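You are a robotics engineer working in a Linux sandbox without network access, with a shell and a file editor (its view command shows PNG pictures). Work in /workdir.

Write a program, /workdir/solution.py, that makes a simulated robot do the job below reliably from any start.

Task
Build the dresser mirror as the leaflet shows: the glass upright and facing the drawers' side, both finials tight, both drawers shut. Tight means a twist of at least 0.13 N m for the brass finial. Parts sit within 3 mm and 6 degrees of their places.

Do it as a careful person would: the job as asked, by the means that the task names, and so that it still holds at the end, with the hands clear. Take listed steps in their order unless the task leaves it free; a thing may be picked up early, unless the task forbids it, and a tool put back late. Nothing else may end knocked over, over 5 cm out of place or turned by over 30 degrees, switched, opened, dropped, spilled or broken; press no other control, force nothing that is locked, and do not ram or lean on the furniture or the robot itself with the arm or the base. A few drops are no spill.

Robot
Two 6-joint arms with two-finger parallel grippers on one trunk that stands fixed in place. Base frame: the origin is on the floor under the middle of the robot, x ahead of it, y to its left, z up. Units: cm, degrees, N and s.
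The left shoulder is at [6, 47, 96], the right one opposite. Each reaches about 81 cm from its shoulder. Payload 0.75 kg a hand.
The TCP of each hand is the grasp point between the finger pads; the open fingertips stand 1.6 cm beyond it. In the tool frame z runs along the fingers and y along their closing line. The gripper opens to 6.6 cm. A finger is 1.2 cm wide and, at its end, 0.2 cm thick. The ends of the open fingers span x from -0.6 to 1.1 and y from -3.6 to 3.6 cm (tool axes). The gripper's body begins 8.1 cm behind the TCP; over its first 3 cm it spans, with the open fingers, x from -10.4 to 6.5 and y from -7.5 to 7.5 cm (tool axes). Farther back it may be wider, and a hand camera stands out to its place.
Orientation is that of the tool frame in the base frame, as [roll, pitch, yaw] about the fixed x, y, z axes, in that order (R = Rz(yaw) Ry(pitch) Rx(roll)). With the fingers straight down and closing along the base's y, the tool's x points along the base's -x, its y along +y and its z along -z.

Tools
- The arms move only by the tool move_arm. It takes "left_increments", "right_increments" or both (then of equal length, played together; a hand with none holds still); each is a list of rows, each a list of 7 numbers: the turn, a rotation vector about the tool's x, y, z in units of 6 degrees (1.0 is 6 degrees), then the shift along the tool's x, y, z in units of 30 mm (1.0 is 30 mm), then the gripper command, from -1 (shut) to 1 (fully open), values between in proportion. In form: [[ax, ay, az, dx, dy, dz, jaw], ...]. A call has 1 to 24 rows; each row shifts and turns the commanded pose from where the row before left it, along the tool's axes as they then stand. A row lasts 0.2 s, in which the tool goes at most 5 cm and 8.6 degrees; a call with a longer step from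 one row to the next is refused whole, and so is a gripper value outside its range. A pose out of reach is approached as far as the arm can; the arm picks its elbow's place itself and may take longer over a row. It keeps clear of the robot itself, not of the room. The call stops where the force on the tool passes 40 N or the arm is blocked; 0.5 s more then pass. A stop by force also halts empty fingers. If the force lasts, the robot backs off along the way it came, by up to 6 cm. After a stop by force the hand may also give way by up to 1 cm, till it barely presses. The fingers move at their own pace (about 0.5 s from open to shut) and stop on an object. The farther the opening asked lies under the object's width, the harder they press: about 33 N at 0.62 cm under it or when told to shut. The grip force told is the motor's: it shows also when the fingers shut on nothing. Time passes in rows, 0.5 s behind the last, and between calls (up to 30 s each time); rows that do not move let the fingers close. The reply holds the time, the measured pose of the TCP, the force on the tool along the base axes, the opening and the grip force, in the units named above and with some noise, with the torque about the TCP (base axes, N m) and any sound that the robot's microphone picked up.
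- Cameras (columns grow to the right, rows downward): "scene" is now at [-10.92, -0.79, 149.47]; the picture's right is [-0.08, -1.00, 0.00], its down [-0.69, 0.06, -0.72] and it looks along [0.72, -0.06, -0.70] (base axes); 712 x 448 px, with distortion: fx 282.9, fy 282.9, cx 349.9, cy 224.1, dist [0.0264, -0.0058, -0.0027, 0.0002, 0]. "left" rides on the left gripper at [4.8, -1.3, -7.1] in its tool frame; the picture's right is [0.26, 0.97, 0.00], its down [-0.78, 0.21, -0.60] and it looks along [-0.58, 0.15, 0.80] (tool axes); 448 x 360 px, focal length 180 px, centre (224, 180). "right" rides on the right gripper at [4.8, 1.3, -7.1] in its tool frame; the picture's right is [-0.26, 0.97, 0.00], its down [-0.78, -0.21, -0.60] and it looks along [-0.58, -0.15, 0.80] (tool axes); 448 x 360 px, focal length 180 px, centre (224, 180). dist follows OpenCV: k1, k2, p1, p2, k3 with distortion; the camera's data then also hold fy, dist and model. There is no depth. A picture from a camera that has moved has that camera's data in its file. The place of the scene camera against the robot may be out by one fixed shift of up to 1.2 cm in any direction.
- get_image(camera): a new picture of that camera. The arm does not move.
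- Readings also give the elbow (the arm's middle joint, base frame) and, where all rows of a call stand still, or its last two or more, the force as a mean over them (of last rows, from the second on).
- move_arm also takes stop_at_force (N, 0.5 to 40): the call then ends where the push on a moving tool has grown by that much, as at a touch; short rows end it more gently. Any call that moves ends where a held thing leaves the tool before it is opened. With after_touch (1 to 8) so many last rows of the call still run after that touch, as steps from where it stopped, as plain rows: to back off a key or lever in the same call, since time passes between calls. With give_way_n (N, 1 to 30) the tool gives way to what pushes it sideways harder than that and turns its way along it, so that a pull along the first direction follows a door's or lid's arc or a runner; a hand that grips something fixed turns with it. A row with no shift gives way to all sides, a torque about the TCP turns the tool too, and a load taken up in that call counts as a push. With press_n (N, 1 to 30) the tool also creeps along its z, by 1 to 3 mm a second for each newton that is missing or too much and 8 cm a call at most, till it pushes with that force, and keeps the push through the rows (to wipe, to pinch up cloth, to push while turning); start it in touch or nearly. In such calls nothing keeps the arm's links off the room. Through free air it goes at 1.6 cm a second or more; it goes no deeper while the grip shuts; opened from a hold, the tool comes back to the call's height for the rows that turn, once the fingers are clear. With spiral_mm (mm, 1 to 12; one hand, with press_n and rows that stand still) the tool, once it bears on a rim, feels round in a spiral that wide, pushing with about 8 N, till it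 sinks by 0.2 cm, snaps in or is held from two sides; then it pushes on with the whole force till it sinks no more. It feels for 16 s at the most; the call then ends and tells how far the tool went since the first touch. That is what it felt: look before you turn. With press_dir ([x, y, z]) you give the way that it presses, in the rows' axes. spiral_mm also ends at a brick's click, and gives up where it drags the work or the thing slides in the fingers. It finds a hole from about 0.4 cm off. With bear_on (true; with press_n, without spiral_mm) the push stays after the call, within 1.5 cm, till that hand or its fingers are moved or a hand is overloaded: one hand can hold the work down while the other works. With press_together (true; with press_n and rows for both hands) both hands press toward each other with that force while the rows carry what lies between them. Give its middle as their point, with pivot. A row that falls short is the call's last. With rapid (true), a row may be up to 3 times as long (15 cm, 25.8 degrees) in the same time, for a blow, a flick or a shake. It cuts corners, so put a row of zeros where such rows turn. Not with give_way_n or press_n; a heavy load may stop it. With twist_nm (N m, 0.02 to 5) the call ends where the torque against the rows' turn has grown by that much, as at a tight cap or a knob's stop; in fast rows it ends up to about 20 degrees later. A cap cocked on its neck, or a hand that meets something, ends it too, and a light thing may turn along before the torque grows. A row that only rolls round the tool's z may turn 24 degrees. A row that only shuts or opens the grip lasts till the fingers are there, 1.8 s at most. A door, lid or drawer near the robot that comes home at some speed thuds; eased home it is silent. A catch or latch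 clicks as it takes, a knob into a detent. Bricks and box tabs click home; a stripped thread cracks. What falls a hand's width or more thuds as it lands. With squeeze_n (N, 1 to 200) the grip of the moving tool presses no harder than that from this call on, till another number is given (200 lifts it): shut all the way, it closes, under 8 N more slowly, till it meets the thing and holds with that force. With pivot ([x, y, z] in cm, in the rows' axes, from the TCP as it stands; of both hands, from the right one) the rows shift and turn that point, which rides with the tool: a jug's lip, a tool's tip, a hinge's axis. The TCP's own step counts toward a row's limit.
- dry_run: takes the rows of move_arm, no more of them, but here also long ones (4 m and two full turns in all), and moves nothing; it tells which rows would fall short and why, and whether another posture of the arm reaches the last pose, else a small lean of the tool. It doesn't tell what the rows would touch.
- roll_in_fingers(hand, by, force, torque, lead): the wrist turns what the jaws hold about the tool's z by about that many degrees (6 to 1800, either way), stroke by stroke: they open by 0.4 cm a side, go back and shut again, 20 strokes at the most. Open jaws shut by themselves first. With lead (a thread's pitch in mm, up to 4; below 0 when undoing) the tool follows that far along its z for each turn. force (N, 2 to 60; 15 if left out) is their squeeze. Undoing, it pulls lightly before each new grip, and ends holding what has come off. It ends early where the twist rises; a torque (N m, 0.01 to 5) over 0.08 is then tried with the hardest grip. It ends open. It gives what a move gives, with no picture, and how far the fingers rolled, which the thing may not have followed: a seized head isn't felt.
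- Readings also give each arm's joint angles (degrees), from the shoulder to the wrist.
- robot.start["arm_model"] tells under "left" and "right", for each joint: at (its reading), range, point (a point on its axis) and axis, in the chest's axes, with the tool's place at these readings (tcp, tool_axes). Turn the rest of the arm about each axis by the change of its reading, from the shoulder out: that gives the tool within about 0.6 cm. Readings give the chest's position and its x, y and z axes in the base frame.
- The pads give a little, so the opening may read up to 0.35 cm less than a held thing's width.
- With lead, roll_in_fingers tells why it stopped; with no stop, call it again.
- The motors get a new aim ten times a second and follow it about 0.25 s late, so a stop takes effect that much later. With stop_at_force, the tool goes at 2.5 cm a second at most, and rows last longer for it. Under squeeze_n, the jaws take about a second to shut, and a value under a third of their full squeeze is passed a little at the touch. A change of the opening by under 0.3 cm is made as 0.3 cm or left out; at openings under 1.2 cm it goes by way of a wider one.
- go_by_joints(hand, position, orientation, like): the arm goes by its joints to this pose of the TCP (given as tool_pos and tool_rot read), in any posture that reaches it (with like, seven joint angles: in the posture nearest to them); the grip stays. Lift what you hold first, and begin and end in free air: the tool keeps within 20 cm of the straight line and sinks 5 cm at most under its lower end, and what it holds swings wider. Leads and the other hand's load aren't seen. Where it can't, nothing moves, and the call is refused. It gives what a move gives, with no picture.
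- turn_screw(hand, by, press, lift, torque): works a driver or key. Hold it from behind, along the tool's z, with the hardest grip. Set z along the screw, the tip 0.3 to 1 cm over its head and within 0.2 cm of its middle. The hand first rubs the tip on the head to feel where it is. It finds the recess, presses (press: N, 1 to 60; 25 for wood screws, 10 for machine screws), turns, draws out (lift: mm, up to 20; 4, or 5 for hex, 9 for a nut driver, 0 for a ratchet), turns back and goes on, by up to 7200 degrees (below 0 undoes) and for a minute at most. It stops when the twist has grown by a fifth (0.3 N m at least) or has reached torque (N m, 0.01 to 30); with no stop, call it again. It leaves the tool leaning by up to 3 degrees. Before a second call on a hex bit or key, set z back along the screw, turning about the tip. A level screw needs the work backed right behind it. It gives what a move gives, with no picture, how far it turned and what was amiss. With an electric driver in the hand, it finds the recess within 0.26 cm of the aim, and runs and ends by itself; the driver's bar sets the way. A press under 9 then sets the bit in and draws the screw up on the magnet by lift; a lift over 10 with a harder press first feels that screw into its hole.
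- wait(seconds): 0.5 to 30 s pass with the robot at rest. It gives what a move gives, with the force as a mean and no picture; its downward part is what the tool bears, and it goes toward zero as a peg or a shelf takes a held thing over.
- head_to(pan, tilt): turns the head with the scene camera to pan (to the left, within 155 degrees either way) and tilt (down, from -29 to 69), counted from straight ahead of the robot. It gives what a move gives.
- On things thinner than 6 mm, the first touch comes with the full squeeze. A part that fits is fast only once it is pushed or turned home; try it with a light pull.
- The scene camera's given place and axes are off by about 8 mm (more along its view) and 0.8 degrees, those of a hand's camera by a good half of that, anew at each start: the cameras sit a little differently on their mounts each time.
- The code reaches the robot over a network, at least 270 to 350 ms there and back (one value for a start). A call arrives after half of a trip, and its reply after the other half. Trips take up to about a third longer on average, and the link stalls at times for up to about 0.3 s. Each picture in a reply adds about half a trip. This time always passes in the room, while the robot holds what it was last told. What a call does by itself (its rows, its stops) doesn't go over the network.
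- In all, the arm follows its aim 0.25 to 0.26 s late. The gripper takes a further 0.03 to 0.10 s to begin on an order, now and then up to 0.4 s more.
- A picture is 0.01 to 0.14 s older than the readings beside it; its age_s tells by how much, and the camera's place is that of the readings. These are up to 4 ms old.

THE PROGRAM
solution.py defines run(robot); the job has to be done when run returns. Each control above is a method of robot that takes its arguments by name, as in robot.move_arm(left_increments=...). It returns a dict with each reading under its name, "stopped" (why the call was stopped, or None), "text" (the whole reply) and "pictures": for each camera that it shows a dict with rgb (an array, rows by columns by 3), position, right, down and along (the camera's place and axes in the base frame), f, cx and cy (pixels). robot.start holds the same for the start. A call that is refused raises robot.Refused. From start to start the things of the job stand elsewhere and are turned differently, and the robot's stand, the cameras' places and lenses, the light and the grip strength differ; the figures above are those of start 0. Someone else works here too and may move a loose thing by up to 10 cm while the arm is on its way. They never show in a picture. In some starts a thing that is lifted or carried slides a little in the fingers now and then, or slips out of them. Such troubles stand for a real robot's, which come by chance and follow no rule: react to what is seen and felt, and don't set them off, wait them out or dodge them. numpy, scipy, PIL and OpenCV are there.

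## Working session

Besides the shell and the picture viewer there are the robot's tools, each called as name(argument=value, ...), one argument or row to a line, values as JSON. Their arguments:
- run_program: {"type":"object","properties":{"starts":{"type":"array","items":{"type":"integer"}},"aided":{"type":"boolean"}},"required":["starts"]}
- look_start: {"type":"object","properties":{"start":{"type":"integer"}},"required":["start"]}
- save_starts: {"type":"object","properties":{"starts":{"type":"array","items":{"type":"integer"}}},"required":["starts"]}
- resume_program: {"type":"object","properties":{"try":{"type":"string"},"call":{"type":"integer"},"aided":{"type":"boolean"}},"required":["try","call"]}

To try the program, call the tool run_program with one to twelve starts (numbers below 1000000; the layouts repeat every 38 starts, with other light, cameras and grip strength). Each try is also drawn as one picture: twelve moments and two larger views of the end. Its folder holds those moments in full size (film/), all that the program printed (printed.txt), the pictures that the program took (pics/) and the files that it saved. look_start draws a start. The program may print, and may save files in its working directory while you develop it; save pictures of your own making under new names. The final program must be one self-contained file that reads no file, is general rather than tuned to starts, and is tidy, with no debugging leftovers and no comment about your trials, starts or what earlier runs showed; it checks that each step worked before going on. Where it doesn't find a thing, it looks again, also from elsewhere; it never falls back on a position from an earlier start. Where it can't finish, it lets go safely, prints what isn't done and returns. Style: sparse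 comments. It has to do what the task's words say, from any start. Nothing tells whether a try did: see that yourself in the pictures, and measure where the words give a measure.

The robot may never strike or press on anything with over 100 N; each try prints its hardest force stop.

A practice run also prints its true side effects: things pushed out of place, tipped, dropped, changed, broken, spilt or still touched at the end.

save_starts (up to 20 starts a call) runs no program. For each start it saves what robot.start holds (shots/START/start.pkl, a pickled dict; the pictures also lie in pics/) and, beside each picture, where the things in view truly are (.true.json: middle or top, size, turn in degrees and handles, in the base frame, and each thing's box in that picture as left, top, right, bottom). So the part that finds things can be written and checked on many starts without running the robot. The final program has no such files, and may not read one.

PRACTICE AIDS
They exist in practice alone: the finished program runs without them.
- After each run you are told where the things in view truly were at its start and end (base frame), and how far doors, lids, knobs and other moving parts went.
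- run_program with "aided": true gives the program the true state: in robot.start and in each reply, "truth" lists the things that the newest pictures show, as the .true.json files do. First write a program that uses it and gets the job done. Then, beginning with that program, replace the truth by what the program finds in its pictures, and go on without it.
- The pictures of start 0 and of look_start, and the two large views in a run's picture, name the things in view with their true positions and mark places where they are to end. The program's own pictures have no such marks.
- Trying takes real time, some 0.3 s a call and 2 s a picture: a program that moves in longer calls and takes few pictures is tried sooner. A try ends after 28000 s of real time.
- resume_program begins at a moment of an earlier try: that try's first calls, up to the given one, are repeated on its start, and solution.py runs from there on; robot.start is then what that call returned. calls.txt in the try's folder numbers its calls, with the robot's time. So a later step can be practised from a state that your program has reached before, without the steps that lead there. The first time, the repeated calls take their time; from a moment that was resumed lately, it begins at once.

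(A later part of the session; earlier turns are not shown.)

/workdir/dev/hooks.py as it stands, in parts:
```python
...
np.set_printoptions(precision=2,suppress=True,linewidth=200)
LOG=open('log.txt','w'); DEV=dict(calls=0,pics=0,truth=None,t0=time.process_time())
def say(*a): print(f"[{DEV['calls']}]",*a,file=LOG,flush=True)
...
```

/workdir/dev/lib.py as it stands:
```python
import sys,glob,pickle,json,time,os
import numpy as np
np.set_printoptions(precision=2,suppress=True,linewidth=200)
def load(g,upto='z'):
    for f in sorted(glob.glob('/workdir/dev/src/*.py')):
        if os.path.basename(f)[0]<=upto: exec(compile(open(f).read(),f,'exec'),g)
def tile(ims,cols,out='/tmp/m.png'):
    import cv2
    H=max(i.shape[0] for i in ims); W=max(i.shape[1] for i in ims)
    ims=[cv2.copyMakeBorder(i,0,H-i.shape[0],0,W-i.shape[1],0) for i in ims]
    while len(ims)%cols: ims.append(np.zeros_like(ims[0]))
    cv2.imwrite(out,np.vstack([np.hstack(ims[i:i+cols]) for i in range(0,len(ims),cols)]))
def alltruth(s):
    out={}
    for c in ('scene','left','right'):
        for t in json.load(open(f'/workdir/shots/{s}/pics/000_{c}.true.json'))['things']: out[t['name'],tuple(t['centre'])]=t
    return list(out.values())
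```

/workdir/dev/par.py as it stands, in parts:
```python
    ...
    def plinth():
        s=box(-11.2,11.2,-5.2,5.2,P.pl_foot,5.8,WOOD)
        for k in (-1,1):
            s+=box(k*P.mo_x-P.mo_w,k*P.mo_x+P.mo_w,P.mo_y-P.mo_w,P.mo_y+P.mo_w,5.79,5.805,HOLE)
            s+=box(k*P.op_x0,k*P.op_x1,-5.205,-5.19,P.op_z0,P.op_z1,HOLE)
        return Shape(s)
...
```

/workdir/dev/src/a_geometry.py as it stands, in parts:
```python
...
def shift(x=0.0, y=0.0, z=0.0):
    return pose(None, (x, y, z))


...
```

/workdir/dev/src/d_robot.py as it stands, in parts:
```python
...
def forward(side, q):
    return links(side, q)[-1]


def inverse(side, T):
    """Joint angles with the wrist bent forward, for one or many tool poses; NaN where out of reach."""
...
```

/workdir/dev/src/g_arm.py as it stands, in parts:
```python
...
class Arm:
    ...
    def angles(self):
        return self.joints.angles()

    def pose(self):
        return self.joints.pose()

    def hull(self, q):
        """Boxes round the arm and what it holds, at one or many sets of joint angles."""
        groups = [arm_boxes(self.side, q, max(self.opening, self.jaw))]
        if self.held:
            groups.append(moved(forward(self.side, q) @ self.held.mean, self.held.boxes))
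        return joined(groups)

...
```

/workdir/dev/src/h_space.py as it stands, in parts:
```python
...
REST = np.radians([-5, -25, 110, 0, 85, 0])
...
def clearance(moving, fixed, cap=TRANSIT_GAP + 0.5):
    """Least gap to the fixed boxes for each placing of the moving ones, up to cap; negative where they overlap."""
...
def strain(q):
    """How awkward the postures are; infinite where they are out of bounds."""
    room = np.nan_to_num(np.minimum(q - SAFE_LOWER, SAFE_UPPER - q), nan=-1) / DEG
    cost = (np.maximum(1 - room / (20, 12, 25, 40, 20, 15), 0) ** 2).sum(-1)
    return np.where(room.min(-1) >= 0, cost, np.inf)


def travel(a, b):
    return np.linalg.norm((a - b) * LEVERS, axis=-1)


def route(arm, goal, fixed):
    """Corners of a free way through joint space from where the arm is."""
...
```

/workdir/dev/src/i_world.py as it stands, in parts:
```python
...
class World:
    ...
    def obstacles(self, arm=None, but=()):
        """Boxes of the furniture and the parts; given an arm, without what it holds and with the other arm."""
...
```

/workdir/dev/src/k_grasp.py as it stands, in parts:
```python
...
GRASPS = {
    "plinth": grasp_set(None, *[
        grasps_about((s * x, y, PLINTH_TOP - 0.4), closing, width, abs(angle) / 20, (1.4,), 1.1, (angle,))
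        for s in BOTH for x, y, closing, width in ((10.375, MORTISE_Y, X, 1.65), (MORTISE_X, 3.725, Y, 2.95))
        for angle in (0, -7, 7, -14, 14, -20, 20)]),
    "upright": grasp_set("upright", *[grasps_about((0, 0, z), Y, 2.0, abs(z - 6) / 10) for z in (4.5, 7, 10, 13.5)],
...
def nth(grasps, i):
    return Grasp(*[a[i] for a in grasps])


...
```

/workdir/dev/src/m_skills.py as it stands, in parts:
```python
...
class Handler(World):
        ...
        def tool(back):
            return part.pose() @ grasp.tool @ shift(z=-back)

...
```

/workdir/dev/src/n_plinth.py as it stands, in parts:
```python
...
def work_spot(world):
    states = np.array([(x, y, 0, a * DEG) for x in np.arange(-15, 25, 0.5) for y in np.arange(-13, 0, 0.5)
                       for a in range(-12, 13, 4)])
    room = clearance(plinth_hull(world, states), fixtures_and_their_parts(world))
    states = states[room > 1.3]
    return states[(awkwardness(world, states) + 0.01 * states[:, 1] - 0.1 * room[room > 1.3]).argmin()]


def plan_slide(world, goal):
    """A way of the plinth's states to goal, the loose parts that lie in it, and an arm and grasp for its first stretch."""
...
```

```bash
cd /workdir/dev; cat > off.py <<'E'
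from lib import *
def boot(g):
    load(g); exec(open('/workdir/dev/hooks.py').read().replace("LOG=open('log.txt','w')","LOG=sys.stdout"),g)
    class Rb: start=None
    g['world_at']=lambda run,n: g['restore'](g['Builder'],Rb(),pickle.load(open(f'/workdir/runs/{run}/ck{n:04d}.pkl','rb')))
E
cat > /tmp/t4.py <<'E'
import sys; sys.path.insert(0,'/workdir/dev')
from off import *; boot(globals())
w=world_at('009_start13',11); w.arms[0].joints.read=REST
way,hit,st=plan_slide(w,work_spot(w)); arm,g,poses=st[0]; G=nth(GRASPS['plinth'],g); arm.jaw=G.opening
goal=inverse(arm.side,w.plinth.pose()@G.tool@shift(z=-3)); fixed=w.obstacles(arm)
print(np.degrees(goal),np.degrees(arm.angles()),clearance(arm.hull(np.array([goal,arm.angles()])),fixed))
for h in (0,1,2,4,10): 
    q=inverse(arm.side,shift(z=h)@forward(arm.side,goal)); print(h,np.degrees(q),strain(q),travel(q,goal),clearance(arm.hull(q),fixed))
print(np.degrees(route(arm,goal,fixed)))
E
OMP_NUM_THREADS=1 python3 /tmp/t4.py
```

```text
[  34.68   49.1    55.1    -8.95   64.5  -141.84] [ 15.59  10.03 101.71  21.05  55.7   96.82] [1.58 2.5 ]
0 [  34.68   49.1    55.1    -8.95   64.5  -141.84] 0.0 2.4705206517002377e-14 1.5782943750572827
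1 [  34.68   48.47   54.35   -8.85   65.87 -142.07] 0.0 0.9998500883877712 1.6107044764710423
2 [  34.68   47.89   53.49   -8.76   67.29 -142.31] 0.0 2.026101293894376 1.6412285692230348
4 [  34.68   46.91   51.45   -8.58   70.27 -142.8 ] 0.0 4.1917302627164235 1.694750814528664
10 [  34.68   45.88   41.89   -8.18   80.76 -144.39] 0.08088766294649576 12.506316625136993 1.7546275602621506Traceback (most recent call last):
  File "/tmp/t4.py", line 9, in <module>
    print(np.degrees(route(arm,goal,fixed)))
                     ~~~~~^^^^^^^^^^^^^^^^
  File "/workdir/dev/src/h_space.py", line 103, in route
    raise Trouble(f"the {arm.name} arm has no free way")
Trouble: the right arm has no free way
```

```bash
cd /workdir; ls; ls dev dev/src; wc -l dev/src/*.py dev/*.py; cat dev/mk.sh; cat dev/src/a_geometry.py dev/src/b_solids.py
```

```text
__pycache__
dev
pics
runs
shots
solution.py
start0
dev:
base0.py
ex1.py
ex2.py
ex3.py
ex4.py
ex5.py
ex6.py
ex7.py
fitdev.py
fpar.json
hooks.py
kin.py
lib.py
mk.sh
mont.py
mounts.npy
off.py
par.json
par.py
sheet.py
src

dev/src:
a_geometry.py
b_solids.py
c_parts.py
d_robot.py
e_vision.py
f_belief.py
g_arm.py
h_space.py
i_world.py
j_find.py
k_grasp.py
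m_skills.py
n_plinth.py
p_build.py
   128 dev/src/a_geometry.py
    99 dev/src/b_solids.py
    80 dev/src/c_parts.py
    70 dev/src/d_robot.py
   132 dev/src/e_vision.py
   195 dev/src/f_belief.py
   131 dev/src/g_arm.py
   138 dev/src/h_space.py
   122 dev/src/i_world.py
   192 dev/src/j_find.py
   139 dev/src/k_grasp.py
   162 dev/src/m_skills.py
    82 dev/src/n_plinth.py
    56 dev/src/p_build.py
    93 dev/base0.py
    41 dev/ex1.py
    63 dev/ex2.py
    20 dev/ex3.py
    31 dev/ex4.py
    42 dev/ex5.py
    13 dev/ex6.py
    18 dev/ex7.py
   106 dev/fitdev.py
    73 dev/hooks.py
    31 dev/kin.py
    17 dev/lib.py
    17 dev/mont.py
     5 dev/off.py
    65 dev/par.py
    15 dev/sheet.py
  2376 total
#!/bin/sh
cd /workdir/dev; cat src/*.py hooks.py "$@" > ../solution.py; python3 -m py_compile ../solution.py && echo built; date
"""Builds the dresser mirror: uprights, mirror, crest rail, finials, drawers.

Parts are found by fitting solid models to the edges in the pictures. One Kalman filter holds the
parts' poses together with the errors of the arms and cameras. Units: cm, N, radians.
"""
import collections
import itertools
import math

import cv2
import numpy as np
from scipy import ndimage
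from scipy.sparse import csgraph
from scipy.spatial.transform import Rotation

DEG = math.pi / 180
X, Y, Z = np.eye(3)


# ---------------------------------------------------------------- geometry

def norm(v):
    return float(np.linalg.norm(v))


def unit(v):
    return np.asarray(v, float) / norm(v)


def rot(v):
    return cv2.Rodrigues(np.asarray(v, float))[0]


def rotvec(R):
    return Rotation.from_matrix(R).as_rotvec()


def pose(R=None, p=(0, 0, 0)):
    T = np.eye(4)
    if R is not None:
        T[:3, :3] = R
    T[:3, 3] = p
    return T


def shift(x=0.0, y=0.0, z=0.0):
    return pose(None, (x, y, z))


def turn(axis, angle):
    return pose(rot(np.asarray(axis, float) * angle))


def inv(T):
    out = np.zeros(T.shape)
    out[..., :3, :3] = np.swapaxes(T[..., :3, :3], -1, -2)
    out[..., :3, 3:] = -out[..., :3, :3] @ T[..., :3, 3:]
    out[..., 3, 3] = 1
    return out


def apply(T, points):
    """One point or an array of points under one pose or an array of poses."""
    points = np.asarray(points, float)
    offset = T[..., :3, 3] if points.ndim == 1 else T[..., None, :3, 3]
    return points @ np.swapaxes(T[..., :3, :3], -1, -2) + offset


def frame(z, x):
    """Rotation with the given z axis and its x axis as near to x as can be."""
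    z = unit(z)
    x = unit(np.asarray(x, float) - z * np.dot(x, z))
    return np.column_stack([x, np.cross(z, x), z])


def nudged(T, d):
    """T shifted by d[:3] and turned about its own origin by d[3:], both along the outer axes."""
    return pose(rot(d[3:]) @ T[:3, :3], T[:3, 3] + d[:3])


def gap(A, B):
    """The nudge that takes A to B."""
    return np.concatenate([B[:3, 3] - A[:3, 3], rotvec(B[:3, :3] @ A[:3, :3].T)])


def blend(A, B, t):
    return nudged(A, gap(A, B) * t)


def angle_between(a, b):
    return math.acos(np.clip(np.dot(unit(a), unit(b)), -1, 1))


def heading(v):
    return math.atan2(v[1], v[0])


def wrap(a):
    return (a + math.pi) % (2 * math.pi) - math.pi


def skew(v):
    return np.array([[0, -v[2], v[1]], [v[2], 0, -v[0]], [-v[1], v[0], 0]])


def adjoint(T):
    """Maps a small shift and turn along T's own axes to a twist about the base's origin."""
    R = T[:3, :3]
    return np.block([[R, skew(T[:3, 3]) @ R], [np.zeros((3, 3)), R]])


def spins(axis, angles):
    """Poses that turn about axis number 0, 1 or 2 by each of the angles."""
    angles = np.asarray(angles, float)
    T = np.tile(np.eye(4), angles.shape + (1, 1))
    i, j = (axis + 1) % 3, (axis + 2) % 3
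    T[..., i, i] = T[..., j, j] = np.cos(angles)
    T[..., j, i] = np.sin(angles)
    T[..., i, j] = -T[..., j, i]
    return T


def shifts(points):
    T = np.tile(np.eye(4), np.shape(points)[:-1] + (1, 1))
    T[..., :3, 3] = points
    return T




# ---------------------------------------------------------------- solid models

NOTHING, WOOD, PALE, BRASS, BOARD, TABLE, HOLE, GLASS, ROBOT = range(9)


class Solid:
    """Convex body between two matching rings of corners."""

    def __init__(self, a, b, material):
        a, b = np.asarray(a, float), np.asarray(b, float)
        n = len(a)
        self.material = material
        self.corners = np.vstack([a, b])
        self.centre = self.corners.mean(0)
        self.radius = np.linalg.norm(self.corners - self.centre, axis=1).max()
        a2, b2 = np.roll(a, -1, 0), np.roll(b, -1, 0)
        normals = np.vstack([np.cross(a2 - b, b2 - a), np.cross(a, a2).sum(0), np.cross(b, b2).sum(0)])
        normals /= np.linalg.norm(normals, axis=1, keepdims=True)
        anchors = np.vstack([(a + a2 + b + b2) / 4, a[:1], b[:1]])
        self.normals = normals * np.sign(((anchors - self.centre) * normals).sum(1))[:, None]
        self.offsets = (self.normals * anchors).sum(1)
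        self.edges = [e for i in range(n) for e in
                      ((a[i], b[i], i, (i - 1) % n), (a[i], a2[i], i, n), (b[i], b2[i], i, n + 1))]


def box(x0, x1, y0, y1, z0, z1, material, taper=0.0):
    def ring(z, d):
        return [(x0 + d, y0 + d, z), (x1 - d, y0 + d, z), (x1 - d, y1 - d, z), (x0 + d, y1 - d, z)]
    return [Solid(ring(z0, 0), ring(z1, taper), material)]


def lathe(profile, material, at=np.eye(4), sides=16):
    t = np.arange(sides) * 2 * math.pi / sides
    rings = [apply(at, np.column_stack([r * np.cos(t), r * np.sin(t), np.full(sides, z)])) for z, r in profile]
    return [Solid(a, b, material) for a, b in zip(rings, rings[1:])]


def arch(half, thick, base, side, top, material):
    """Board standing in the xz plane whose top is a circular arc."""
    rise = top - side
    r = (half * half + rise * rise) / (2 * rise)
    outline = [(x, top - r + math.sqrt(r * r - x * x)) for x in np.linspace(-half, half, 11)]
    outline += [(half, base), (-half, base)]
    return [Solid(*[[(x, y, z) for x, z in outline] for y in (-thick / 2, thick / 2)], material)]


class Shape:
    """Solids with points strung along their edges."""

    def __init__(self, solids, spacing=0.2):
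        self.solids = solids
        self.corners = np.vstack([s.corners for s in solids])
        self.low, self.high = self.corners.min(0), self.corners.max(0)
        rows = []
        for s in solids:
            for p, q, f, g in s.edges:
                n = max(1, round(norm(q - p) / spacing + 0.013))
                t = (np.arange(n)[:, None] + 0.5) / n
                rest = np.concatenate([unit(q - p), s.normals[f], s.normals[g]])
                rows.append(np.hstack([p + t * (q - p), np.tile(rest, (n, 1))]))
        self.points, self.tangents, self.face_a, self.face_b = np.split(np.vstack(rows), 4, axis=1)
        self.sharp = (self.face_a * self.face_b).sum(1) < 0.8

    def outline(self, eye):
        """Indices of the points on creases or on the silhouette, as seen from eye."""
        a = ((eye - self.points) * self.face_a).sum(1) > 0
        b = ((eye - self.points) * self.face_b).sum(1) > 0
        return np.flatnonzero((a != b) | (a & self.sharp))

    def depth_inside(self, points):
        """How far each point lies inside the shape; negative outside."""
        return np.max([(s.offsets - points @ s.normals.T).min(1) for s in self.solids], axis=0)


def cast(items, eye, rays):
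    """Distance, material, normal and item number of what each unit ray from eye meets first."""
    n = len(rays)
    depth, material, normal, owner = np.full(n, 1e4), np.zeros(n, int), np.zeros((n, 3)), np.full(n, -1)
    for k, (shape, T) in enumerate(items):
        o, d = apply(inv(T), eye), rays @ T[:3, :3]
        for s in shape.solids:
            c = s.centre - o
            reach = c @ c - s.radius ** 2
            i = np.flatnonzero(d @ c > math.sqrt(reach)) if reach > 0 else np.arange(n)
            if not len(i):
                continue
            slope = d[i] @ s.normals.T
            slope[slope == 0] = 1e-12
            t = (s.offsets - s.normals @ o) / slope
            entering = np.where(slope < 0, t, -1e9)
            face = entering.argmax(1)
            near = entering[np.arange(len(i)), face]
            hit = (near > 0) & (near < np.where(slope > 0, t, 1e9).min(1)) & (near < depth[i])
            i = i[hit]
            depth[i], material[i], owner[i] = near[hit], s.material, k
            normal[i] = s.normals[face[hit]] @ T[:3, :3].T
    return depth, material, normal, owner
```

```bash
cd /workdir; cat dev/src/c_parts.py dev/src/d_robot.py
```

```text
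# ---------------------------------------------------------------- the kit

PLINTH_TOP, UPRIGHT_LENGTH, TENON, STUD, RAIL_BASE = 5.8, 16.5, 2.0, 2.4, 1.1
MORTISE_X, MORTISE_Y, GROOVE_END, PIN_Z = 8.8, 1.5, 8.72, 7.38
DRAWER_X, DRAWER_Z, DRAWER_LENGTH, PLINTH_FRONT = 3.5, 1.35, 8.6, -5.2
FINIAL_BELT, BOARD_THICKNESS = 2.1, 0.9
BLOCKS = (25.03, 11.5)
BOTH = (-1, 1)


def plinth_solids():
    solids = box(-11.2, 11.2, -5.2, 5.2, 0.16, PLINTH_TOP, WOOD)
    for s in BOTH:
        x = s * MORTISE_X
        solids += box(x - 0.7, x + 0.7, MORTISE_Y - 0.7, MORTISE_Y + 0.7, 5.79, 5.805, HOLE)
        solids += box(s * 0.55, s * 6.47, -5.205, -5.19, 1.33, 4.77, HOLE)
    return solids


def upright_solids():
    """Origin at the tenon's shoulder, groove toward +x."""
    solids = box(-1.1, 1.1, -1, 1, 0, GROOVE_END, WOOD) + box(-1.1, 0.52, -1, 1, GROOVE_END, UPRIGHT_LENGTH, WOOD)
    for s in BOTH:
        solids += box(0.52, 1.1, s * 0.42, s, GROOVE_END, UPRIGHT_LENGTH, WOOD)
    solids += box(-0.73, 0.73, -0.73, 0.73, 0, -TENON, PALE, taper=0.05)
    return solids + lathe([(UPRIGHT_LENGTH, 0.26), (UPRIGHT_LENGTH + STUD, 0.26)], BRASS, sides=12)


def mirror_solids():
    """Origin at the middle of the lower edge, glass toward -y."""
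    solids = arch(6.02, 1.28, 11.95, 13.04, 14.2, WOOD) + box(-6.02, 6.02, -0.65, 0.65, 0.1, 1.26, WOOD)
    solids += box(-6.02, 6.02, -0.1, 0, 1.26, 11.95, GLASS) + box(-6.02, 6.02, 0, 0.1, 1.26, 11.95, GLASS)
    for s in BOTH:
        solids += box(s * 6.02, s * 7.19, -0.7, 0.7, 0, 13.18, WOOD)
        solids += lathe([(7.19, 0.26), (8.2, 0.26)], BRASS, shift(z=PIN_Z) @ turn(Y, s * 90 * DEG), 12)
    return solids


def rail_solids():
    solids = box(-10.4, 10.4, -1.2, 1.2, 0, RAIL_BASE, WOOD) + arch(4.91, 1.16, 1.05, RAIL_BASE, 3.6, WOOD)
    for s in BOTH:
        solids += lathe([(-0.005, 0.38), (RAIL_BASE + 0.005, 0.38)], HOLE, shift(s * MORTISE_X), 12)
    return solids


def drawer_solids():
    """Origin at the bottom behind the front panel, box toward +y."""
    solids = box(-3.2, 3.2, -0.6, 0, 0, 3.6, WOOD) + box(-2.74, 2.74, 0, DRAWER_LENGTH, 0, 0.4, PALE)
    solids += box(-2.74, 2.74, DRAWER_LENGTH - 0.4, DRAWER_LENGTH, 0, 3.1, PALE)
    for s in BOTH:
        solids += box(s * 2.34, s * 2.74, 0, DRAWER_LENGTH, 0, 3.1, PALE)
    knob = [(0, 0.25), (0.45, 0.25), (1.05, 0.6), (1.5, 0.52)]
    return solids + lathe(knob, BRASS, shift(0, -0.6, 1.82) @ turn(X, 90 * DEG), 12)


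def finial_solids():
    """Origin in the middle of the foot."""
    body = [(0, 0.9), (0.35, 0.9), (0.7, 0.6), (1.55, 1.2), (2.65, 1.2), (3.0, 0.75), (3.25, 0.25), (3.5, 0.35),
            (3.7, 0.12)]
    return lathe(body, BRASS, sides=20) + lathe([(-0.005, 0.28), (0.01, 0.28)], HOLE, sides=12)


def board_solids():
    """Origin in the middle of the top, x along it to the robot's right."""
    solids = box(-37, 37, -16, 16, -BOARD_THICKNESS, 0, BOARD)
    for x in (-29, -19):
        solids += box(x - 0.5, x + 0.5, -13, -3, 0, 0.8, PALE)
    for s, t in itertools.product(BOTH, BOTH):
        x = BLOCKS[0] + 5 * s
        solids += box(x - 0.8, x + 0.8, BLOCKS[1] + 0.75 * t, BLOCKS[1] + 1.96 * t, 0, 1.6, PALE)
    for x in (27, 33):
        solids += lathe([(0, 0.27), (1.0, 0.27)], PALE, shift(x, -9), 12)
    return solids


SHAPES = {"plinth": Shape(plinth_solids()), "upright": Shape(upright_solids()), "mirror": Shape(mirror_solids()),
          "rail": Shape(rail_solids()), "drawer": Shape(drawer_solids()), "finial": Shape(finial_solids(), 0.1),
          "board": Shape(board_solids(), 0.3)}


# ---------------------------------------------------------------- the robot's build

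SIDES = {"left": 1, "right": -1}
LOWER = np.radians([-175, -104, 2, -175, -105, -175])
UPPER = np.radians([175, 70, 178, 175, 126, 175])
SHOULDER, ELBOW, FOREARM, HAND = np.array([6.0, 47.0, 96.0]), np.array([5.955, 0, 30.0]), 30.0, 19.975
FLANGE = pose(rot(Y * 90 * DEG), (HAND, 0, 0))
FULL_OPENING = 6.6


def links(side, q):
    """Frames behind the six joints and the tool's frame, for one or many sets of joint angles."""
    q = np.moveaxis(np.asarray(q, float), -1, 0)
    steps = [shift(*SHOULDER * (1, side, 1)) @ spins(2, -side * q[0]), spins(1, q[1]),
             shift(*ELBOW) @ spins(1, q[2] - 90 * DEG), shift(FOREARM) @ spins(0, -side * q[3]),
             spins(1, q[4]), spins(0, -side * q[5]), FLANGE]
    return list(itertools.accumulate(steps, np.matmul))


def forward(side, q):
    return links(side, q)[-1]


def inverse(side, T):
    """Joint angles with the wrist bent forward, for one or many tool poses; NaN where out of reach."""
    w = T[..., :3, 3] - HAND * T[..., :3, 2] - SHOULDER * (1, side, 1)
    yaw, out, up = np.arctan2(w[..., 1], w[..., 0]), np.hypot(w[..., 0], w[..., 1]), w[..., 2]
    upper, span = norm(ELBOW), np.hypot(out, up)
    cosine = (upper ** 2 + span ** 2 - FOREARM ** 2) / (2 * upper * span)
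    lean = np.arctan2(out, up) - np.arccos(np.clip(cosine, -1, 1))
    slope = np.arctan2(out - upper * np.sin(lean), up - upper * np.cos(lean))
    shoulder = lean - math.atan2(ELBOW[0], ELBOW[2])
    M = inv(spins(2, yaw) @ spins(1, slope - 90 * DEG)) @ T @ inv(FLANGE)
    q = np.stack([-side * yaw, shoulder, slope - shoulder, -side * np.arctan2(M[..., 1, 0], -M[..., 2, 0]),
                  np.arccos(np.clip(M[..., 0, 0], -1, 1)), -side * np.arctan2(M[..., 0, 1], M[..., 0, 2])], axis=-1)
    return np.where((cosine < 1)[..., None], q, np.nan)


def screws(side, q):
    """Twist of the tool about the base's origin for each joint, as columns."""
    frames = links(side, q)
    axes = np.array([sign * T[:3, k] for T, k, sign in zip(frames, (2, 1, 1, 0, 1, 0), (-side, 1, 1, -side, 1, -side))])
    return np.hstack([np.cross([T[:3, 3] for T in frames[:6]], axes), axes]).T


def camera_mount(side):
    return pose(frame([-0.5765, 0.153 * side, 0.803], [0.256 * side, 0.9665, 0]), (4.84, -1.22 * side, -7.14))


def finger_shape(s):
    """The finger on side s of the tool's y, with the jaws shut."""
    tip = [(0.15, -0.11 * s, 1.94), (0.81, -0.11 * s, 1.65), (0.81, 0.01 * s, 1.65), (0.15, 0.01 * s, 1.94)]
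    root = [(-1.82, 0.43 * s, -3.5), (1.83, 0.43 * s, -3.5), (1.83, 2.34 * s, -3.5), (-1.82, 2.34 * s, -3.5)]
    return Shape([Solid(tip, root, ROBOT)])


def knuckle_shape(s):
    side_view = [(-1.9, -3.2), (1.8, -3.2), (2.4, -4.4), (2.5, -5.2), (2.2, -8.1), (-2.4, -8.1), (-2.4, -5.4)]
    return Shape([Solid(*[[(x, s * y, z) for x, z in side_view] for y in (0.35, 2.7)], ROBOT)], 10)


FINGERS = {s: finger_shape(s) for s in BOTH}
KNUCKLES = {s: knuckle_shape(s) for s in BOTH}
HAND_BOXES = [(-2.7, 2.7, -7.5, 7.5, -11.1, -8.1), (2.7, 6.5, -3.2, 3.2, -10.5, -6.2),
              (-11.5, -2.7, -2.3, 2.3, -15, -9.0), (-2.7, 2.7, -2.7, 2.7, -22, -11.1)]
FOREARM_BOX, UPPER_ARM_BOX = (-32, 2, -3.5, 3.5, -3.5, 3.5), (-3, 8, -4, 4, -3, 33)
HAND_SHAPE = Shape([s for b in HAND_BOXES for s in box(*b, ROBOT)], 10)
FOREARM_SHAPE = Shape(box(*FOREARM_BOX, ROBOT), 10)
```

```bash
cd /workdir; cat dev/src/e_vision.py dev/src/f_belief.py
```

```text
# ---------------------------------------------------------------- pictures

DIRECTIONS = 12
GREY, RED, BUFF, YELLOW, ANY = range(5)
HUE = np.array([ANY, RED, BUFF, YELLOW, GREY, BUFF, RED, ANY, GREY])


def soft_step(x):
    return 0.5 + 0.5 * np.tanh(x)


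class Picture:
    def __init__(self, data):
        self.rgb, self.f = data["rgb"], data["f"]
        self.centre = np.array([data["cx"], data["cy"]]) - 0.5
        self.told = pose(frame(data["along"], data["right"]), data["position"])
        self.height, self.width = self.rgb.shape[:2]
        if "dist" in data:
            lens, ideal = [np.array([[self.f, 0, self.centre[0]], [0, fy, self.centre[1]], [0, 0, 1]])
                           for fy in (data["fy"], self.f)]
            maps = cv2.initUndistortRectifyMap(lens, data["dist"], None, ideal, (self.width, self.height), cv2.CV_32F)
            self.rgb = cv2.remap(self.rgb, *maps, cv2.INTER_CUBIC, borderMode=cv2.BORDER_REPLICATE)
        self.smooth = cv2.GaussianBlur(self.rgb.astype(np.float32), (0, 0), 0.6)
        self.edge_maps, self.hues = self.oriented_edges(), None

    def sort_colours(self, white):
        """How likely each pixel is grey, red, buff or yellow, given the colour of the grey board."""
        L = np.log(cv2.GaussianBlur(self.smooth, (0, 0), 0.5) / np.float32(white) + 0.04)
        a, b = L[..., 0] - L[..., 1], L[..., 1] - L[..., 2]
        angle = np.arctan2(a, b) / DEG
        red, yellow = soft_step((angle - 43) / 4), soft_step((24.5 - angle) / 3)
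        vivid = soft_step((a + b - 0.32 + 0.1 * red) / 0.08)
        self.hues = np.array([1 - vivid, vivid * red, vivid * (1 - red - yellow), vivid * yellow, 0 * a])

    def contrast(self, uv, inward, hue):
        """How much more of the hue lies just inside each edge point than just outside."""
        return self.hues[(hue, *self.pixels(uv + 1.6 * inward))] - self.hues[(hue, *self.pixels(uv - 1.6 * inward))]

    def evidence(self, uv, direction, inward, hue):
        return self.edge_maps[(direction, *self.pixels(uv))] + 0.4 * self.contrast(uv, inward, hue)

    def oriented_edges(self):
        """For each direction, how clearly an edge with that normal passes each pixel, from 0 to 1."""
        gx, gy = [cv2.Sobel(self.smooth, cv2.CV_32F, *d, scale=1 / 8) for d in ((1, 0), (0, 1))]
        level = (cv2.blur(self.smooth.mean(2), (5, 5)) + 30) ** 2
        xx, xy, yy = [cv2.GaussianBlur((a * b).sum(2), (0, 0), 0.8) / level for a, b in ((gx, gx), (gx, gy), (gy, gy))]
        maps = []
        for k in range(DIRECTIONS):
            c, s = math.cos(k * math.pi / DIRECTIONS), math.sin(k * math.pi / DIRECTIONS)
            across = c * c * xx + 2 * c * s * xy + s * s * yy
            v = np.maximum(across - 4 * (xx + yy - across), 0)
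            maps.append(cv2.GaussianBlur(v / (v + 0.08 ** 2), (0, 0), 1.0))
        return np.array(maps)

    def project(self, camera, points):
        local = apply(inv(camera), points)
        return local[..., :2] / np.maximum(local[..., 2:], 0.5) * self.f + self.centre

    def rays(self, camera, uv):
        d = np.column_stack([(uv - self.centre) / self.f, np.ones(len(uv))])
        return d / np.linalg.norm(d, axis=1, keepdims=True) @ camera[:3, :3].T

    def contains(self, uv, margin=4):
        return ((uv > margin) & (uv < (self.width - 1 - margin, self.height - 1 - margin))).all(-1)

    def pixels(self, uv):
        """Row and column indices."""
        return (np.clip(uv[..., 1] + 0.5, 0, self.height - 1).astype(int),
                np.clip(uv[..., 0] + 0.5, 0, self.width - 1).astype(int))

    def pixel_jacobian(self, camera, points):
        """How each point's pixel moves with a twist of the point: points x 2 x 6."""
        local = apply(inv(camera), points)
        depth = local[:, 2, None, None]
        g = self.f / depth * np.concatenate([np.tile(np.eye(2), (len(local), 1, 1)), -local[:, :2, None] / depth], 2)
        g = g @ camera[:3, :3].T
        return np.concatenate([g, np.cross(points[:, None], g)], 2)

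    def nearest_edge(self, uv, normal, hue, spread):
        """Offset along each inward normal to the likeliest edge in the picture, and its weight from 0 to 1."""
        reach = math.ceil(2.5 * spread) + 1
        steps = np.arange(-reach, reach + 0.1, 0.5)
        line = uv[:, None] + steps[:, None] * normal[:, None]
        tangent = normal[:, None, ::-1] * (1, -1)
        colours = np.mean([cv2.remap(self.smooth, (line + a * tangent).astype(np.float32), None, cv2.INTER_LINEAR,
                                     borderMode=cv2.BORDER_REPLICATE) for a in (-1.2, 0, 1.2)], axis=0)
        level = ndimage.uniform_filter1d(colours.mean(2), 9, axis=1)[:, 1:-1] + 30
        slope = np.linalg.norm(colours[:, 2:] - colours[:, :-2], axis=2) / level
        before, here, after, steps = slope[:, :-2], slope[:, 1:-1], slope[:, 2:], steps[2:-2]
        weight = ((here >= before) & (here > after)) * here ** 2 / (here ** 2 + 0.1 ** 2)
        contrast = self.contrast(line[:, 2:-2], normal[:, None], hue[:, None])
        weight = weight * np.exp(-0.5 * (steps / spread) ** 2) * np.clip(0.5 + contrast, 0, 1)
        best = np.arange(len(uv)), weight.argmax(1)
        fraction = (before - after)[best] / np.minimum((before - 2 * here + after)[best], -1e-6)
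        return steps[best[1]] + 0.25 * np.clip(fraction, -1, 1), weight[best]


class Outline:
    """The visible edge points of item number k among the placed shapes."""

    def __init__(self, picture, camera, items, k):
        shape, T = items[k]
        eye = camera[:3, 3]
        i = shape.outline(apply(inv(T), eye))
        points = apply(T, shape.points[i])
        uv = picture.project(camera, points)
        tangent = picture.project(camera, points + 0.02 * shape.tangents[i] @ T[:3, :3].T) - uv
        tangent /= np.linalg.norm(tangent, axis=1, keepdims=True) + 1e-9
        ok = picture.contains(uv) & ((points - eye) @ camera[:3, 2] > 1)
        i, uv, distance = i[ok], uv[ok], np.linalg.norm(points[ok] - eye, axis=1)
        normal = tangent[ok, ::-1] * (-1, 1)
        rays = picture.rays(camera, np.vstack([uv + a * normal for a in (-0.4, 0.4, -3, 3)]))
        depth, material, facing, owner = [a.reshape(4, len(i), *a.shape[1:]) for a in cast(items, eye, rays)]
        slack = 0.08 + 2.5 * distance / picture.f + 0.3 * ~shape.sharp[i]
        inner = (owner[:2] == k) & (np.abs(depth[:2] - distance) < slack)
        own = inner.any(0) & (depth[:2].min(0) > distance - slack)
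        silhouette = material[0] != material[1]
        if shape.solids[0].material == ROBOT:
            ok = own & silhouette
        else:
            crease = ((facing[0] * facing[1]).sum(1) < 0.75) | (np.abs(depth[0] - depth[1]) > 2 * slack)
            ok = own & (silhouette | crease) & (material != ROBOT).all(0)
        direction = np.round(np.arctan2(normal[:, 1], normal[:, 0]) / math.pi * DIRECTIONS).astype(int) % DIRECTIONS
        cell = np.column_stack([np.floor(uv / 2), direction // 3])
        ok = np.flatnonzero(ok)[np.unique(cell[ok], axis=0, return_index=True)[1]]
        self.points, self.direction = shape.points[i[ok]], direction[ok]
        self.normal = np.where(inner[1, ok, None], normal[ok], -normal[ok])
        self.clearness = np.where(silhouette[ok], 1, 0.3)
        hues = HUE[material[:2, ok]]
        self.hue = np.where(hues[0] == hues[1], ANY, np.where(inner[1, ok], hues[1], hues[0]))


# ---------------------------------------------------------------- what is known, and how well

def spread6(cm, degrees):
    return np.concatenate([np.broadcast_to(cm, 3), np.broadcast_to(degrees, 3) * DEG])


class Belief:
    """Joint covariance of the nodes, which keep their own means."""

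    def __init__(self):
        self.P, self.nodes = np.zeros((0, 0)), []

    def enrol(self, node, sd):
        n = len(self.P)
        self.P = np.pad(self.P, (0, len(sd)))
        self.P[n:, n:] = np.diag(np.square(sd))
        self.nodes.append(node)
        return slice(n, n + len(sd))

    def save(self):
        return self.P.copy(), [node.mean for node in self.nodes]

    def restore(self, saved, step=None):
        self.P = saved[0].copy()
        for node, mean in zip(self.nodes, saved[1]):
            node.mean = mean
            if step is not None:
                node.nudge(step[node.slot])

    def remap(self, slot, rows, noise=0):
        """The errors in slot become rows times all errors, plus new noise."""
        F = np.eye(len(self.P))
        F[slot] = rows
        self.P = F @ self.P @ F.T
        self.P[slot, slot] += noise

    def select(self, slot):
        return np.eye(len(self.P))[slot]


class Frame:
    """An uncertain pose on a parent, or in the base frame."""

    def __init__(self, belief, parent, mean, sd):
        self.belief, self.parent, self.mean = belief, parent, mean
        self.slot = belief.enrol(self, sd)

    def pose(self):
        return self.parent.pose() @ self.mean if self.parent else self.mean

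    def jacobian(self):
        own = adjoint(self.pose()) @ self.belief.select(self.slot)
        return own + self.parent.jacobian() if self.parent else own

    def nudge(self, d):
        self.mean = self.mean @ pose(rot(d[3:]), d[:3])

    def attach(self, parent):
        T = self.pose()
        self.belief.remap(self.slot, adjoint(inv(T)) @ (self.jacobian() - parent.jacobian()))
        self.parent, self.mean = parent, inv(parent.pose()) @ T

    def loosen(self, sd, axes=np.eye(4), keep=np.ones(6)):
        """Adds doubt along axes given in the frame itself; where keep is 0 the old doubt is dropped."""
        A = adjoint(axes)
        rows = A @ np.diag(keep) @ adjoint(inv(axes)) @ self.belief.select(self.slot)
        self.belief.remap(self.slot, rows, A @ np.diag(np.square(sd)) @ A.T)

    def reset(self, parent, mean, sd, axes=np.eye(4)):
        self.parent, self.mean = parent, mean
        self.loosen(sd, axes, np.zeros(6))


class Joints:
    """An arm's true tool pose: its readings plus lasting and passing errors of the joints."""

    LASTING = np.radians([1.3, 0.4, 0.6, 2.8, 1.0, 2.5])
    PASSING = np.radians([0.12, 0.12, 0.2, 0.25, 0.25, 0.25])

    def __init__(self, belief, side):
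        self.belief, self.side, self.mean, self.read = belief, side, np.zeros(12), None
        self.slot = belief.enrol(self, np.concatenate([self.LASTING, self.PASSING]))

    def error(self):
        return self.mean[:6] + self.mean[6:]

    def angles(self):
        return self.read + self.error()

    def pose(self):
        return forward(self.side, self.angles())

    def jacobian(self):
        return np.tile(screws(self.side, self.angles()), 2) @ self.belief.select(self.slot)

    def nudge(self, d):
        self.mean = self.mean + d

    def take_reading(self, q):
        if self.read is not None:
            fade = math.exp(-np.abs(q - self.read).sum() / (60 * DEG))
            keep = np.repeat([1, fade], 6)
            noise = np.concatenate([np.zeros(6), self.PASSING ** 2 * (1 - fade ** 2)])
            self.belief.remap(self.slot, keep[:, None] * self.belief.select(self.slot), np.diag(noise))
            self.mean = self.mean * keep
        self.read = q


Support = collections.namedtuple("Support", "share amount merit")


class Fit:
    """Moves the belief to where the outlines of some frames lie on the edges of one picture."""

    def __init__(self, picture, camera, placed, frames):
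        self.picture, self.camera, self.placed, self.belief = picture, camera, placed, camera.belief
        self.saved, self.frames, self.support = self.belief.save(), frames, {}
        self.step = np.zeros(len(self.belief.P))
        self.trace()
        if self.outlines and self.search():
            self.trace()
        for spread in (2.0, 1.3, 0.9):
            self.refine(spread)
        self.trace()
        for spread in (0.9, 0.7, 0.7):
            information = self.refine(spread)
        P = self.belief.P @ np.linalg.inv(np.eye(len(self.step)) + information @ self.belief.P)
        self.belief.P = (P + P.T) / 2

    def undo(self):
        self.belief.restore(self.saved)

    def trace(self):
        frames, items = self.placed()
        C = self.camera.pose()
        found = {f: Outline(self.picture, C, items, frames.index(f)) for f in self.frames}
        self.outlines = {f: o for f, o in found.items() if len(o.points) >= 8}

    def linearise(self, f):
        C, points = self.camera.pose(), apply(f.pose(), self.outlines[f].points)
        return (points, self.picture.project(C, points), self.picture.pixel_jacobian(C, points),
                f.jacobian() - self.camera.jacobian())

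    def search(self):
        """Random search along the directions in which the doubt moves the outlines by a pixel or more."""
        rng = np.random.default_rng(0)
        values, vectors = np.linalg.eigh(self.belief.P)
        root = vectors * np.sqrt(np.maximum(values, 0))
        shares = np.sqrt([len(o.points) for o in self.outlines.values()])
        columns = []
        for (f, o), share in zip(self.outlines.items(), shares / shares.sum()):
            _, uv, G, D = self.linearise(f)
            i = rng.permutation(len(uv))[:int(300 * share) + 1]
            columns.append((uv[i], G[i] @ D @ root, o.direction[i], o.normal[i], o.hue[i]))
        uv, A, *kind = [np.concatenate(c) for c in zip(*columns)]
        _, sizes, axes = np.linalg.svd(A.reshape(-1, A.shape[2]) / math.sqrt(len(uv)), full_matrices=False)
        if sizes[0] < 1.2:
            return False
        axes = axes[:8][sizes[:8] > 0.4]
        A = A @ axes.T

        def score(z):
            return self.picture.evidence(uv + np.tensordot(z, A, (1, 2)), *kind).mean(1) - 0.004 * (z ** 2).sum(1)

        z = 1.2 * rng.normal(size=(4000, len(axes)))
        for width in (0.4, 0.25, 0.15, 0.08, 0.04):
            z = z[np.argsort(-score(z))[:40]]
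            z = np.vstack([z, np.repeat(z, 30, 0) + width * rng.normal(size=(1200, len(axes)))])
        self.step = root @ axes.T @ z[score(z).argmax()]
        self.belief.restore(self.saved, self.step)
        return True

    def refine(self, spread):
        n, C = len(self.step), self.camera.pose()
        information, pull, self.support = np.zeros((n, n)), np.zeros(n), {}
        for f, o in self.outlines.items():
            points, uv, G, D = self.linearise(f)
            J = np.einsum("ni,nij->nj", o.normal, G)
            offset, weight = self.picture.nearest_edge(uv, o.normal, o.hue, spread)
            self.support[f] = Support(np.average(weight > 0.1, weights=o.clearness), o.clearness.sum(),
                                      (self.picture.evidence(uv, o.direction, o.normal, o.hue) - 0.3).sum())
            JW = J.T * weight / (1 + (1.5 * offset / spread) ** 2) / spread ** 2
            # The edges of one part share their errors, so many points must not make it too sure.
            middle = points.mean(0)
            distance = norm(middle - C[:3, 3])
            shared = adjoint(pose(C[:3, :3], middle)) * spread6(distance * np.array([0.2, 0.2, 0.45]) / self.picture.f, 0.12)
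            damping = np.linalg.inv(np.eye(6) + JW @ J @ shared @ shared.T)
            information += D.T @ damping @ JW @ J @ D
            pull += D.T @ damping @ JW @ (offset + J @ D @ self.step)
        P = self.belief.P
        self.step = P @ np.linalg.solve(np.eye(n) + information @ P, pull)
        self.belief.restore(self.saved, self.step)
        return information
```

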